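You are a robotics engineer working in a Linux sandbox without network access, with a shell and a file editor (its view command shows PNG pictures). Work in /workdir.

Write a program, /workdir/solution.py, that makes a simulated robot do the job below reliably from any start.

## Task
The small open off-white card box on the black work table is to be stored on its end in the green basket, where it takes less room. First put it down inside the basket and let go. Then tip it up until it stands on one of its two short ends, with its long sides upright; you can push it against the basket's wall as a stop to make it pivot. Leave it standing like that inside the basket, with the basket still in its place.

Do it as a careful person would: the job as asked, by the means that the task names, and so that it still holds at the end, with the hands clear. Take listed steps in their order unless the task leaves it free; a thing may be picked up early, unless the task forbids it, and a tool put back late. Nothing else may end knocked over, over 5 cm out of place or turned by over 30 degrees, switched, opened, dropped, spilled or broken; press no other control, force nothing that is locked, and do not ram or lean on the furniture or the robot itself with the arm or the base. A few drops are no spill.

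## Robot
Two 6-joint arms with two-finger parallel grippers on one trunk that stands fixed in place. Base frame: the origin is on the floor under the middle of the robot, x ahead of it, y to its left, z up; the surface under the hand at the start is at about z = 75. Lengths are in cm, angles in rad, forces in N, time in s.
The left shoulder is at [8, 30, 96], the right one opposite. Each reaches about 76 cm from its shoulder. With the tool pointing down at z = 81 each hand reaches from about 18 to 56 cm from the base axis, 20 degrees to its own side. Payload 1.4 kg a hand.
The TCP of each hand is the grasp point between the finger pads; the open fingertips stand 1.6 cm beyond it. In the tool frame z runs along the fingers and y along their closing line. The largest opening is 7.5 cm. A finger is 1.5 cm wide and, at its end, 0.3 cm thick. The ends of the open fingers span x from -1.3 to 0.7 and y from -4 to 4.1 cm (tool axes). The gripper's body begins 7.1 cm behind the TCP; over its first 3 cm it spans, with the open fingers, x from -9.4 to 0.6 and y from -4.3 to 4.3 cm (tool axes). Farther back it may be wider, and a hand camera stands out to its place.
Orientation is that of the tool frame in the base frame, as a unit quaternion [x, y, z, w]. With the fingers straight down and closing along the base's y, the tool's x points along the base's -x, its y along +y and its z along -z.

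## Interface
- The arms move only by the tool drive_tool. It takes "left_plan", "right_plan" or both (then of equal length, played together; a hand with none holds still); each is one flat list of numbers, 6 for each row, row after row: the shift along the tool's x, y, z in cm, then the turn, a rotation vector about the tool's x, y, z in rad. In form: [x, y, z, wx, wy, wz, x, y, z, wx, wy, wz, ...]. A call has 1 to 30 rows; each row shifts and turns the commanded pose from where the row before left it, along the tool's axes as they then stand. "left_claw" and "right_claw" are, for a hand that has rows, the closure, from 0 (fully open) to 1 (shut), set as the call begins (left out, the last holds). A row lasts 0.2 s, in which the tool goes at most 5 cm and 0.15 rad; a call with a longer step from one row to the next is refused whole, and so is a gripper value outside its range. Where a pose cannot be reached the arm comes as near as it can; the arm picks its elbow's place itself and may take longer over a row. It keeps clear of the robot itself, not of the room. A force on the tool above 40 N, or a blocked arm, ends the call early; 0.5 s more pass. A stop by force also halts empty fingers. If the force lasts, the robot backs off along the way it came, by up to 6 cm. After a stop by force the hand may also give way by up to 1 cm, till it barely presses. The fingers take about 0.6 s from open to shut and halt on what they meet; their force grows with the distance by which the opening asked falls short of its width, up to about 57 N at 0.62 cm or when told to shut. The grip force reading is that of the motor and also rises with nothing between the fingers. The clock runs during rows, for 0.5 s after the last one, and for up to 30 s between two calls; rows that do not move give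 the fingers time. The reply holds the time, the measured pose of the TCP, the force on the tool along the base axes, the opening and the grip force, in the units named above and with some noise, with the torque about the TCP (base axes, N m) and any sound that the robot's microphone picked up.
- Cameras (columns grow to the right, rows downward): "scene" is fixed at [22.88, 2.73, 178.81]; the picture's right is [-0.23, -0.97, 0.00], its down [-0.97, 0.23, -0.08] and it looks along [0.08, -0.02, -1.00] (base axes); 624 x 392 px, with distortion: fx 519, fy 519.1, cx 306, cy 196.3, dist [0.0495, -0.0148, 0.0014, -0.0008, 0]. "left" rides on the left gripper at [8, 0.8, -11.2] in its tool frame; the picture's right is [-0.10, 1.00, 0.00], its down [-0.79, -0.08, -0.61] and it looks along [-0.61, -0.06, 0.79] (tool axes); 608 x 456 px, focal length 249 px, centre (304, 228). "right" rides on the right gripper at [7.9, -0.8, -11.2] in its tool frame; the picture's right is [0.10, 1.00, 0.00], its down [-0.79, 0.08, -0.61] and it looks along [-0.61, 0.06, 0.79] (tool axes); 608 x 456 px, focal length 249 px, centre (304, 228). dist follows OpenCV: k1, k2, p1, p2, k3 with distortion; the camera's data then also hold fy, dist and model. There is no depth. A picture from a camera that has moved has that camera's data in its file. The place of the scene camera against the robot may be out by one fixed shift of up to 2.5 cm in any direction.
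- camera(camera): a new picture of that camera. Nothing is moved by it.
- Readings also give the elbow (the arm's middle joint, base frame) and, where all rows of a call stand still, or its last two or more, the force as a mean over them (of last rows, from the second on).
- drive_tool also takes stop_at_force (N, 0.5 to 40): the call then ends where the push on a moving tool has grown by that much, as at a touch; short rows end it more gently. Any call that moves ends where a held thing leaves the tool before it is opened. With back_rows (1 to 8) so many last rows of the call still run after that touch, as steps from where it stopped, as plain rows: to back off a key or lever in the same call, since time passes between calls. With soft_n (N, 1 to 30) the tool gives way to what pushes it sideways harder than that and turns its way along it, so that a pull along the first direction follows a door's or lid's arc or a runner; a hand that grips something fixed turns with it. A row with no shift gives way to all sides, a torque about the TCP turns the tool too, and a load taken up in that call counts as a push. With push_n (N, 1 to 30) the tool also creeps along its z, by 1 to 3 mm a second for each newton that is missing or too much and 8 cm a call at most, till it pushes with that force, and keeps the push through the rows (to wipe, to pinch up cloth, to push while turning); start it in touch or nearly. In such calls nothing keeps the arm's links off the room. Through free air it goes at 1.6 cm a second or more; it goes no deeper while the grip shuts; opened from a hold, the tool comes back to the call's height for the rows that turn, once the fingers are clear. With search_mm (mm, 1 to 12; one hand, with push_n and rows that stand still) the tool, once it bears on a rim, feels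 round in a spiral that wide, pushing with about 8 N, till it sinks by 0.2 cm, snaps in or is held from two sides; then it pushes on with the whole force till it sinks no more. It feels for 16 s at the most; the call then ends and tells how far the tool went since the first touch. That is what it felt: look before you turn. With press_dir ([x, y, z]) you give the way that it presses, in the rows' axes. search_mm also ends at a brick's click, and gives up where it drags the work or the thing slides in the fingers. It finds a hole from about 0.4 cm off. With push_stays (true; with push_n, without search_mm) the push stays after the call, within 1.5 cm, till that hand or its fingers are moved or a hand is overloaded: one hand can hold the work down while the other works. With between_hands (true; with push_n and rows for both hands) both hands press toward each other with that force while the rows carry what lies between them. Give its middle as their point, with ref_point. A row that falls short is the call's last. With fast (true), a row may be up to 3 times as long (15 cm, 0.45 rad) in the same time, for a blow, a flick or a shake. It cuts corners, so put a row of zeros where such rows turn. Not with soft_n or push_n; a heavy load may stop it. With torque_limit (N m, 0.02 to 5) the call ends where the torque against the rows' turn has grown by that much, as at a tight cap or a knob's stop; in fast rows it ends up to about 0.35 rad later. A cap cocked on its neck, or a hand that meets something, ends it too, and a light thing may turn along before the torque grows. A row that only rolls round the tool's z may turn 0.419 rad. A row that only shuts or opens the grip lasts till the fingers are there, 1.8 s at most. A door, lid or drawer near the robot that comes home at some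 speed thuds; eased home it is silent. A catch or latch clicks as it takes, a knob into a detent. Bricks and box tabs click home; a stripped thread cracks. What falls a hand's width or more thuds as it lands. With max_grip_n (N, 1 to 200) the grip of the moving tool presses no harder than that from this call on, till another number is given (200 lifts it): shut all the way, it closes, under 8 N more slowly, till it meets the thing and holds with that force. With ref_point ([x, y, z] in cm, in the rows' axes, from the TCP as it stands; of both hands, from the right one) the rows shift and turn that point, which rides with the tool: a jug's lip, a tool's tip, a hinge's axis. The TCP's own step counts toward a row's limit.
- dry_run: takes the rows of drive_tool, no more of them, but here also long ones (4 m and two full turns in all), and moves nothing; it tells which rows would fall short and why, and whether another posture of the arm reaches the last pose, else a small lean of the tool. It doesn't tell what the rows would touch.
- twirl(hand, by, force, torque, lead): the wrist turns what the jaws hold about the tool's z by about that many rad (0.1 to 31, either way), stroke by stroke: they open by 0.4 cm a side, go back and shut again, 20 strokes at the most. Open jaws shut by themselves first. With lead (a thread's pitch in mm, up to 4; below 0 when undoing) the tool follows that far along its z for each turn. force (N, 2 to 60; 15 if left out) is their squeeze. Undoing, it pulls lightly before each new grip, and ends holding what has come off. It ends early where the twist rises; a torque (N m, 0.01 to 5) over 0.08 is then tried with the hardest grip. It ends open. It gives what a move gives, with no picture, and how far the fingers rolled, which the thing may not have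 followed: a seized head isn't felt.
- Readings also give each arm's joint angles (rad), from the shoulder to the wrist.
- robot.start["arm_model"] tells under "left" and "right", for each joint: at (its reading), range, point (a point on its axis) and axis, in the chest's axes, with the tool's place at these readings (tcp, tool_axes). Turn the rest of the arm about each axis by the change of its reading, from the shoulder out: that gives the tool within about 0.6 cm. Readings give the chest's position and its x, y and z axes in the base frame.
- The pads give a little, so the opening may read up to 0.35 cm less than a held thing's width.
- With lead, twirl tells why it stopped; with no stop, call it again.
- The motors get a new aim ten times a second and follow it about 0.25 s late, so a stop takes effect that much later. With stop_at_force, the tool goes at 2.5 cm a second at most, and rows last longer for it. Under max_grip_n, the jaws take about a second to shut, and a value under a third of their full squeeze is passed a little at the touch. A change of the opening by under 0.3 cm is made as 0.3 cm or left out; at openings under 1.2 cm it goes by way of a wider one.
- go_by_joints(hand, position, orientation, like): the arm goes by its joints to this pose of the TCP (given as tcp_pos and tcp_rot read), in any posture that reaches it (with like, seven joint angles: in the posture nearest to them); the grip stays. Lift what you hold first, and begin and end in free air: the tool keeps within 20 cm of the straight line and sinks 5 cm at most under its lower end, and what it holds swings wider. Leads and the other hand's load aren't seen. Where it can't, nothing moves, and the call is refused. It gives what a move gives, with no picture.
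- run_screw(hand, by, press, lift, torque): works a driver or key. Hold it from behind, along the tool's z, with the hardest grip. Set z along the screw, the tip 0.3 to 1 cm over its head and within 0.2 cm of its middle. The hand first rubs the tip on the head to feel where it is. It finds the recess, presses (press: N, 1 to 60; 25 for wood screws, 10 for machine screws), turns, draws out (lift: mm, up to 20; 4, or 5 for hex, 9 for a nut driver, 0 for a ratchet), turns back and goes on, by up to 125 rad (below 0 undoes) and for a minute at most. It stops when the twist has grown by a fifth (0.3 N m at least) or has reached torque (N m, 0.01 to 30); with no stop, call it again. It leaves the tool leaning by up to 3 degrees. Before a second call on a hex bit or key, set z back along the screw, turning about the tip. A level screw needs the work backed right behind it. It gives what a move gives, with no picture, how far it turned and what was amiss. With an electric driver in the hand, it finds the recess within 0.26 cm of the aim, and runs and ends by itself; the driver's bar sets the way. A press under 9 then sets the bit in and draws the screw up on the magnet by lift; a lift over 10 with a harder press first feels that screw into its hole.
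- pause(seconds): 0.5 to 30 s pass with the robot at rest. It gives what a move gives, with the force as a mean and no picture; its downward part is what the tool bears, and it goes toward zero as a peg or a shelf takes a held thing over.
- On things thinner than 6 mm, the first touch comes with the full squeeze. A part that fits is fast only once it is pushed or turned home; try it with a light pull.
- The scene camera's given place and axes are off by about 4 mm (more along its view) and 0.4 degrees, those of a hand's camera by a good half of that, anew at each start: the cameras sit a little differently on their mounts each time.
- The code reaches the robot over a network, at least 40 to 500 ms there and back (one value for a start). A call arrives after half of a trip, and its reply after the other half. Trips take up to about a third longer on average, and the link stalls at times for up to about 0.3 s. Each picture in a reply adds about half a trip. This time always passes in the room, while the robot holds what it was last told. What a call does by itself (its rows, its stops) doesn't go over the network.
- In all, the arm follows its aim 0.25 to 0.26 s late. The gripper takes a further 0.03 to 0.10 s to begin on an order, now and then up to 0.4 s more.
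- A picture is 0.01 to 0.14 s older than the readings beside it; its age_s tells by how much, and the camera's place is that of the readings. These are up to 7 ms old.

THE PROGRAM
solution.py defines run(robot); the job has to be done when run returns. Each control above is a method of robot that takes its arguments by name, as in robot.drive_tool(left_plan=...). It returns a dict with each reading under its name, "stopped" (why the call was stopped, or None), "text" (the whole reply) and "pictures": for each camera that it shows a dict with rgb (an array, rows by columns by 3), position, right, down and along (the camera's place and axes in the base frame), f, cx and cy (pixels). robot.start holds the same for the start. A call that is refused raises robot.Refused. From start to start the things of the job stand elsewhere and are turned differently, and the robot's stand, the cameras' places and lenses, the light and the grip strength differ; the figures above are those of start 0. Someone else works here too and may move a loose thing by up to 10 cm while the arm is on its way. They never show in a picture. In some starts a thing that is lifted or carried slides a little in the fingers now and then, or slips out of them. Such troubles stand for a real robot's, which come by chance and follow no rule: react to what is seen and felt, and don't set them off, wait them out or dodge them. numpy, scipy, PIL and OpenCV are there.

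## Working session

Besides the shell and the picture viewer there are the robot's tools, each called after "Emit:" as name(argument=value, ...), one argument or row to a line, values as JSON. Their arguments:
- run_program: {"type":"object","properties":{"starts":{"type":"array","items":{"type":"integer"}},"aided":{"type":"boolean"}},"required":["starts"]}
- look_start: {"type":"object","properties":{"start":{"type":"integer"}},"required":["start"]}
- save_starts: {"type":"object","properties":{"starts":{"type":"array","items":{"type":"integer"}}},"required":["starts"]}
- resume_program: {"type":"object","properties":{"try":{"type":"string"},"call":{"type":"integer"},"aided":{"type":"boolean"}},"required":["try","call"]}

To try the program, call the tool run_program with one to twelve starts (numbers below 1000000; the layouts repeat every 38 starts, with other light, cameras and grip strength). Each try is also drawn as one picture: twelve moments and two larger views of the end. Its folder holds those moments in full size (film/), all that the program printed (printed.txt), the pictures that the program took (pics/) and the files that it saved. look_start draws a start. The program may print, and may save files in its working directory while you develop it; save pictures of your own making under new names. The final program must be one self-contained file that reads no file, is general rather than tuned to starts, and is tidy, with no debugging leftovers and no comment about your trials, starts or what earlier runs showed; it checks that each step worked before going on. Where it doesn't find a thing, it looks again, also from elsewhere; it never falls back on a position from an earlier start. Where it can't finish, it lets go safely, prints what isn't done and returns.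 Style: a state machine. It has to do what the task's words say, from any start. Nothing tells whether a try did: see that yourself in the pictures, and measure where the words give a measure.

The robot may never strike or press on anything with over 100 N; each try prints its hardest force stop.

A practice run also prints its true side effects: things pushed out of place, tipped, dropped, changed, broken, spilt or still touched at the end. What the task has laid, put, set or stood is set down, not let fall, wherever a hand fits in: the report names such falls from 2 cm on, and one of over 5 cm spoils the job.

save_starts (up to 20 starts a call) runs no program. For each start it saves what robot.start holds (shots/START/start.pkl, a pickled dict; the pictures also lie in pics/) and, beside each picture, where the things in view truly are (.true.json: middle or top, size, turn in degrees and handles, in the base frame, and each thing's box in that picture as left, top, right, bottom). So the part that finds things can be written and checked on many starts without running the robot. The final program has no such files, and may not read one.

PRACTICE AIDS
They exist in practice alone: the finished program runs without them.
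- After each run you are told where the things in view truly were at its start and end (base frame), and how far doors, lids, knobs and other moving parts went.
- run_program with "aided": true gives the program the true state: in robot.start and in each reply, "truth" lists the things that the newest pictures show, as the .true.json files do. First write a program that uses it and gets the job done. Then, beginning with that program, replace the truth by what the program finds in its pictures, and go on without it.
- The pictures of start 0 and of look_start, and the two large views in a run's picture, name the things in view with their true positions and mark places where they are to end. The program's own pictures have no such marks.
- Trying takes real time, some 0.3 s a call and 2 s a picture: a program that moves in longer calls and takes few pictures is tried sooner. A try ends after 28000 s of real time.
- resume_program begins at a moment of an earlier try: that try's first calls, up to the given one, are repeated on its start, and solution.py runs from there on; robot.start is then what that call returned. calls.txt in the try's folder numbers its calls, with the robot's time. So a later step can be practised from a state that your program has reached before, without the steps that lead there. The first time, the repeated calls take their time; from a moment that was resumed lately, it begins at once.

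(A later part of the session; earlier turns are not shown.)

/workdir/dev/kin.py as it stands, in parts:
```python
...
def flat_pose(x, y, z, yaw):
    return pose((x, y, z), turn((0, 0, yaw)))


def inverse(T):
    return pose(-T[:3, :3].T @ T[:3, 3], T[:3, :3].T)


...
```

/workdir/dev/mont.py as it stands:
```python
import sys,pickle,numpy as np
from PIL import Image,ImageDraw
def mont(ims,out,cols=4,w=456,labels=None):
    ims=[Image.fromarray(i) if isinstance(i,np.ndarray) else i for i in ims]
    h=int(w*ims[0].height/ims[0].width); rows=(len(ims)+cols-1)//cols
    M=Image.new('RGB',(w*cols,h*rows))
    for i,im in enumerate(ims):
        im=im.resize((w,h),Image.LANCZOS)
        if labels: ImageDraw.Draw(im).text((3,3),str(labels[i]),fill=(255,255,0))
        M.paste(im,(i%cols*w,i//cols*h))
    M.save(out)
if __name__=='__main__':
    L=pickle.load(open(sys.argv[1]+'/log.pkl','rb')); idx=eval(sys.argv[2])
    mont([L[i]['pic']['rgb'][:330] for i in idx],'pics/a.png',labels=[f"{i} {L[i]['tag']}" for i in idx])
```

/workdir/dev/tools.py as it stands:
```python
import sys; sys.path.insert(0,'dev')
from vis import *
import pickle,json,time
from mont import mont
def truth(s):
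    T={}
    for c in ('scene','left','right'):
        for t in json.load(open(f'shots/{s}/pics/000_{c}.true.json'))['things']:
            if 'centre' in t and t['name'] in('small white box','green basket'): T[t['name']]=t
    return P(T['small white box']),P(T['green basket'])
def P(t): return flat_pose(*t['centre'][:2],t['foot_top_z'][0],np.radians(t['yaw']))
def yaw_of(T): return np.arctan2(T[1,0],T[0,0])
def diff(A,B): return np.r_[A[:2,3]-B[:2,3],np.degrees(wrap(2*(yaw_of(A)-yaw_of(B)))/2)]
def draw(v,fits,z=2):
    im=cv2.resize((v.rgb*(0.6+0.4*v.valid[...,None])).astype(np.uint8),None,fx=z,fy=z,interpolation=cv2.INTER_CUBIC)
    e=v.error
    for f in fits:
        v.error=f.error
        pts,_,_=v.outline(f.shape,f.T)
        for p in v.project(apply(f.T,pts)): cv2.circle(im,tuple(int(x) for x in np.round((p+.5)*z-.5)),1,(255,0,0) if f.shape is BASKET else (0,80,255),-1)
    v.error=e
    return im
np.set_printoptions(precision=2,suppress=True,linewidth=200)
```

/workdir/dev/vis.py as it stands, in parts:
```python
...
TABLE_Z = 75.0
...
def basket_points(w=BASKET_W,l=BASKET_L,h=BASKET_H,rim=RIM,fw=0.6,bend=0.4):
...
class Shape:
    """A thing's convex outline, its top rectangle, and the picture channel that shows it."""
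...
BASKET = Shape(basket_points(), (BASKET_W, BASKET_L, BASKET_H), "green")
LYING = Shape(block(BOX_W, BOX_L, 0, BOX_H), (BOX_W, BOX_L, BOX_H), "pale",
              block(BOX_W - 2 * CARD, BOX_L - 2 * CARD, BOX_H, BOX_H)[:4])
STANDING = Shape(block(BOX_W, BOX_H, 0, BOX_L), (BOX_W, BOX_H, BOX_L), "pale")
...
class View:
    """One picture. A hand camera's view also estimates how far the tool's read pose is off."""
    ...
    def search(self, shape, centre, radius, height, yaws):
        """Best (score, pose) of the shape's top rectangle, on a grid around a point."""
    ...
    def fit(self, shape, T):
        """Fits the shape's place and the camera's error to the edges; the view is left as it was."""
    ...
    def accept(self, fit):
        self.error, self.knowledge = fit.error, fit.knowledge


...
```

```bash
cd /workdir; cat > dev/t_v4.py <<'EOF'
from tools import *
import vis
yaws=np.radians(np.arange(0,180,7.5))
def run(sh,show=False):
  ims=[];lab=[]
  for r,idx in (('005',(0,1,2,9,10,11,12,13)),('009',(1,3,4,5)),('011',(2,4))):
    L=pickle.load(open(f'runs/{r}_start0/log.pkl','rb'))
    for i in idx:
        e=L[i]
        if e['cam']=='scene': continue
        v=View(e['pic'],e['T'],e['r'][e['arm']+'_opening'])
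        S=P(e['truth']['green basket']); tb=e['truth']['small white box']; B=P(tb)
        shape=STANDING if tb['tilt']>80 else LYING
        if shape is STANDING: B=flat_pose(*B[:3,3],yaw_of(S))
        res=v.search(BASKET,S[:2,3],5,TABLE_Z,yaw_of(S)+np.radians([-10,-5,0,5,10]))
        f=v.fit(sh,res[0][1]); v.accept(f)
        rb=v.search(shape,B[:2,3],5,B[2,3],yaw_of(B)+np.radians([-10,-5,0,5,10]))
        g=v.fit(shape,rb[0][1])
        print(r,i,e['tag'],'%.2f'%res[0][0],diff(f.T,S),'err',np.r_[np.degrees(f.error[:2]),f.error[2]],'sup %.2f seen %.2f rms %.2f'%(f.support,f.seen,f.rms),'| %.2f'%rb[0][0],diff(inverse(f.T)@g.T,inverse(S)@B),np.r_[np.degrees(g.error[:2]),g.error[2]],'sup %.2f in %.2f rms %.2f'%(g.support,g.inner,g.rms))
        f.shape=sh
        ims.append(draw(v,[f,g],1)[:330]); lab.append(f"{r} {i} {e['tag']}")
  if show: mont(ims,'pics/a.png',cols=3,w=608,labels=lab)
run(Shape(basket_points(13.2,28.8,6.0),BASKET.size,'green'),True)
print()
run(Shape(basket_points(13.2,28.8,6.4),BASKET.size,'green'))
EOF
python3 dev/t_v4.py
```

```text
005 0 above 0.35 [-1.15 -0.14 -3.88] err [-0.65 -0.35  0.03] sup 0.98 seen 0.37 rms 0.20 | 0.79 [ 0.51 -0.06  0.84] [-0.94 -0.36 -0.07] sup 1.00 in 0.82 rms 0.26
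005 1 near 0.32 [-2.66  0.37 -4.11] err [ 0.79  2.16 -0.14] sup 0.91 seen 0.11 rms 0.26 | 0.64 [-0.72 -0.21  0.14] [ 0.93  1.32 -0.32] sup 1.00 in 0.54 rms 0.37
005 2 at 0.27 [-2.15  0.22 -3.68] err [ 0.4   0.94 -0.06] sup 0.89 seen 0.08 rms 0.36 | 0.47 [-0.34 -0.67 -0.18] [1.26 0.65 0.07] sup 0.82 in 0.69 rms 0.42
005 9 open 0.32 [ 0.81  0.07 -3.64] err [ 0.06  0.11 -0.06] sup 0.96 seen 0.39 rms 0.27 | 0.61 [-0.01 -0.03  0.55] [-0.57  0.86  0.28] sup 0.68 in 0.94 rms 0.56
005 11 out 0.71 [ 0.79 -0.07 -3.87] err [-0.13 -0.18 -0.09] sup 1.00 seen 0.78 rms 0.16 | 0.74 [0.05 0.08 0.9 ] [-0.3   0.12  0.02] sup 0.77 in 0.82 rms 0.49
005 12 behind 0.35 [-0.25  0.19 -3.7 ] err [-0.53 -0.13 -0.01] sup 1.00 seen 0.40 rms 0.14 | 0.39 [-0.08  0.16  0.95] [-0.55 -0.13 -0.01] sup 1.00 in 0.02 rms 0.14
005 13 behind low 0.27 [ 0.73  3.93 -3.66] err [-0.51  0.07 -0.04] sup 1.00 seen 0.20 rms 0.12 | 0.39 [-0.1   4.07  0.43] [-0.34  1.43 -0.09] sup 0.97 in 0.28 rms 0.61
009 1 hold above 0.56 [-1.47 -3.48 -1.98] err [ 1.95  2.2  -0.04] sup 0.53 seen 0.88 rms 0.26 | 0.79 [-0.32 -0.82  0.79] [ 1.98  2.32 -0.05] sup 0.61 in 0.48 rms 0.62
009 3 hold 0.32 [-0.55  0.78  3.44] err [0.49 0.52 0.02] sup 0.22 seen 0.62 rms 0.66 | 0.55 [ 0.89 -1.89 -4.54] [0.45 0.68 0.03] sup 0.46 in 0.20 rms 0.70
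009 4 low 0.29 [ 0.43  0.1  -2.92] err [-0.15 -0.27 -0.  ] sup 0.69 seen 0.50 rms 0.12 | 0.58 [-1.21 -0.1  -0.25] [-0.66 -0.07  0.1 ] sup 0.80 in 0.34 rms 0.40
009 5 wall 0.30 [ 0.57 -0.16 -3.03] err [-0.21  0.01 -0.06] sup 0.87 seen 0.46 rms 0.16 | 0.53 [ 0.11 -0.02 -0.24] [-0.39  0.26  0.02] sup 0.57 in 0.72 rms 0.56
011 2 off 0.48 [ 0.47 -1.09 -3.38] err [ 0.29  0.16 -0.05] sup 0.53 seen 0.79 rms 0.22 | 0.75 [-0.01 -1.16 -0.57] [ 0.17  0.21 -0.02] sup 0.87 in 0.00 rms 0.38
011 4 off 0.32 [ 0.52 -0.58 -3.41] err [ 0.12 -0.07  0.01] sup 0.55 seen 0.93 rms 0.18 | 0.80 [ 0.   -0.64 -0.16] [0.12 0.13 0.04] sup 0.69 in 0.00 rms 0.40

005 0 above 0.35 [-1.14 -0.17 -3.83] err [-0.96 -1.13  0.07] sup 1.00 seen 0.37 rms 0.23 | 0.79 [ 0.33 -0.06  0.99] [-1.29 -1.07 -0.02] sup 1.00 in 0.82 rms 0.24
005 1 near 0.32 [-2.54  0.31 -3.93] err [ 0.02  1.07 -0.06] sup 0.85 seen 0.11 rms 0.23 | 0.64 [-0.76 -0.16  0.39] [-0.11  0.61 -0.22] sup 1.00 in 0.71 rms 0.25
005 2 at 0.27 [-1.94  0.18 -3.47] err [-0.54 -0.16  0.02] sup 0.89 seen 0.08 rms 0.30 | 0.48 [-0.38 -0.18  0.26] [-1.03 -0.2  -0.1 ] sup 0.98 in 1.00 rms 0.37
005 9 open 0.32 [ 0.02 -0.44 -3.89] err [-0.01  0.07 -0.01] sup 0.15 seen 0.45 rms 0.14 | 0.61 [-0.68 -0.8   0.49] [0.43 0.8  0.21] sup 0.72 in 0.94 rms 0.52
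005 11 out 0.71 [ 0.81 -0.03 -3.9 ] err [ 0.07 -0.47  0.21] sup 1.00 seen 0.78 rms 0.17 | 0.74 [-1.03 -0.11  0.67] [ 0.17 -0.66  0.14] sup 0.79 in 0.30 rms 0.31
005 12 behind 0.35 [-0.31  0.15 -3.7 ] err [-0.54  0.19  0.36] sup 1.00 seen 0.40 rms 0.16 | 0.39 [0.02 0.01 0.92] [-0.53  0.14  0.36] sup 0.62 in 0.38 rms 0.17
005 13 behind low 0.27 [ 0.71  3.94 -3.68] err [-0.36  0.77  0.33] sup 1.00 seen 0.19 rms 0.08 | 0.39 [0.01 3.89 0.75] [-0.45  0.45  0.34] sup 0.68 in 0.28 rms 0.16
009 1 hold above 0.56 [-1.52 -3.52 -1.78] err [ 1.19  2.4  -0.02] sup 0.53 seen 0.88 rms 0.33 | 0.80 [-0.63  0.04  1.31] [ 1.21  2.51 -0.02] sup 0.51 in 0.33 rms 0.34
009 3 hold 0.32 [-1.08  0.56  0.81] err [ 1.43 -0.89 -0.07] sup 0.25 seen 0.61 rms 0.65 | 0.54 [ -0.48   4.19 -28.37] [ 1.5  -0.9  -0.08] sup 0.43 in 0.40 rms 0.53
009 4 low 0.29 [ 0.49  0.54 -2.96] err [ 0.01 -0.3   0.02] sup 0.70 seen 0.47 rms 0.14 | 0.57 [-1.27  0.34 -0.22] [-0.51 -0.1   0.11] sup 0.82 in 0.32 rms 0.42
009 5 wall 0.30 [ 0.6   0.15 -3.19] err [ 0.52 -0.43 -0.  ] sup 0.90 seen 0.45 rms 0.22 | 0.56 [ 0.04  0.28 -0.08] [ 0.34 -0.18  0.07] sup 0.48 in 0.72 rms 0.47
011 2 off 0.48 [ 0.6  -1.12 -3.4 ] err [ 0.   -1.05  0.18] sup 0.53 seen 0.78 rms 0.19 | 0.75 [-0.14 -1.25 -0.33] [-0.04 -1.17  0.16] sup 0.81 in 0.00 rms 0.53
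011 4 off 0.32 [ 0.76 -0.6  -3.43] err [-0.26 -1.45  0.24] sup 0.55 seen 0.93 rms 0.23 | 0.80 [-0.12 -0.65  0.27] [-0.32 -1.41  0.25] sup 0.69 in 0.00 rms 0.45
```

View /workdir/pics/a.png

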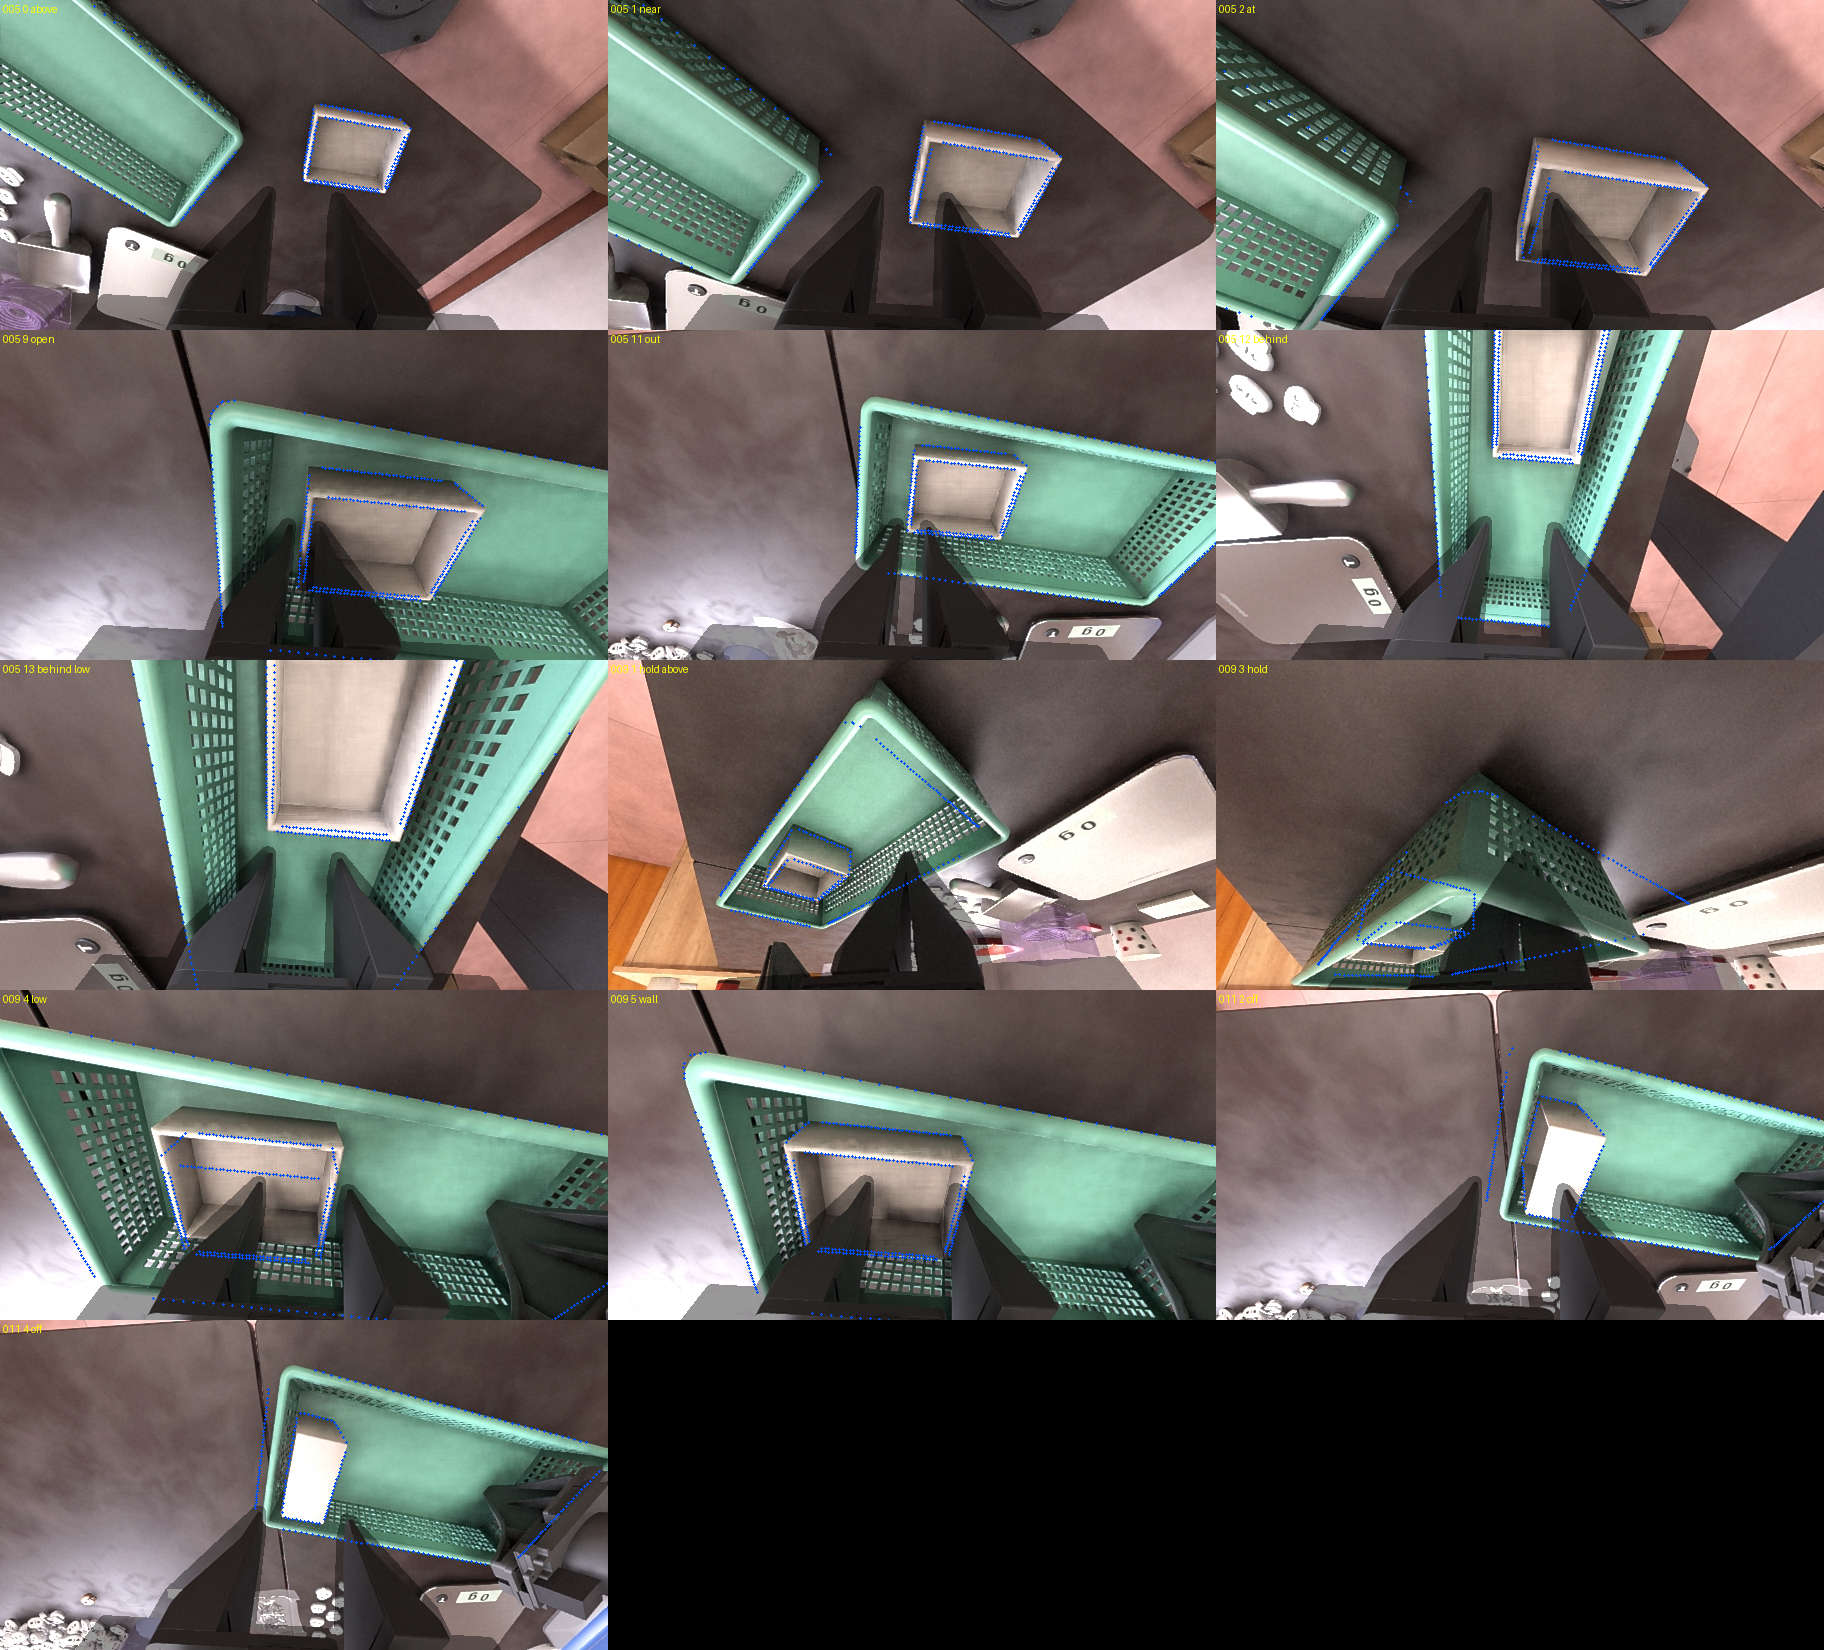

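```bash
cd /workdir; ls runs/009_start0 runs/009_start0/film runs/011_start0/film; cat dev/model0.py | head -c 3000; python3 -c "
from PIL import Image
import glob
f=sorted(glob.glob('runs/011_start0/film/*'));print(Image.open(f[0]).size)"
```

```text
runs/009_start0:
calls.txt
film
film.png
log.pkl
pics
printed.txt
solution.py

runs/009_start0/film:
00_28s.png
01_28s.png
02_36s.png
03_36s.png
04_42s.png
05_42s.png
06_42s.png
07_48s.png
08_54s.png
09_60s.png
10_65s.png
11_65s.png

runs/011_start0/film:
00_44s.png
01_50s.png
02_50s.png
03_56s.png
04_56s.png
05_61s.png
06_61s.png
07_66s.png
08_66s.png
09_67s.png
10_67s.png
11_68s.png
MODEL0={'left': {'at': [0.00471, 0.08029, 0.0, 1.55404, 1.50133, 1.56312, -0.00384], 'range': [[-2.58309, 3.01942], [-1.53589, 2.05949], [0.0, 0.0], [0.03491, 3.05433], [-1.53589, 1.53589], [0.03491, 3.10669], [-2.05949, 2.05949]], 'point': [[6.0, 30.0, -4.09], [8.0, 29.99, 0.0], [8.0, 29.99, 0.0], [10.12, 29.98, 26.32], [34.95, 29.86, 30.75], [38.94, 29.84, 23.37], [35.01, 29.83, 19.82]], 'axis': [[0.0, 0.0, -1.0], [0.0048, 1.0, 0.0], [0.0, 0.0, 0.0], [0.0048, 1.0, 0.0], [0.0048, 1.0, 0.0], [1.0, -0.0048, 0.0059], [-0.0058, 0.0078, 1.0]], 'slides': [False, False, False, False, False, False, False], 'tcp': [30.69, 29.77, 6.69], 'tool_axes': [[-0.9999, 0.0085, -0.0059], [0.0086, 0.9999, -0.0077], [0.0058, -0.0078, -1.0]]}, 'right': {'at': [-0.14347, -0.04922, 0.0, 1.68459, 1.50535, 1.56643, -0.15219], 'range': [[-2.58309, 3.01942], [-1.53589, 2.05949], [0.0, 0.0], [0.03491, 3.05433], [-1.53589, 1.53589], [0.03491, 3.10669], [-2.05949, 2.05949]], 'point': [[6.0, -30.0, -4.09], [7.98, -30.28, 0.0], [7.98, -30.28, 0.0], [6.69, -30.1, 26.37], [31.27, -33.65, 30.77], [35.19, -34.22, 23.38], [31.29, -33.64, 19.84]], 'axis': [[0.0, 0.0, 1.0], [0.143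, 0.9897, 0.0], [0.0, 0.0, 0.0], [0.143, 0.9897, 0.0], [0.143, 0.9897, 0.0], [-0.9897, 0.143, -0.0008], [0.0014, 0.0042, -1.0]], 'slides': [False, False, False, False, False, False, False], 'tcp': [26.9, -33.62, 6.74], 'tool_axes': [[-1.0, -0.0087, -0.0015], [-0.0087, 1.0, 0.0042], [0.0014, 0.0042, -1.0]]}}
(640, 400)
```

```bash
cd /workdir; python3 -c "
import sys;sys.path.insert(0,'dev')
from mont import mont
from PIL import Image
f=['runs/009_start0/film/00_28s.png','runs/009_start0/film/04_42s.png','runs/011_start0/film/05_61s.png','runs/011_start0/film/11_68s.png']
mont([Image.open(x).convert('RGB') for x in f],'pics/a.png',cols=2,w=900)"
```

```text
(no output)
```

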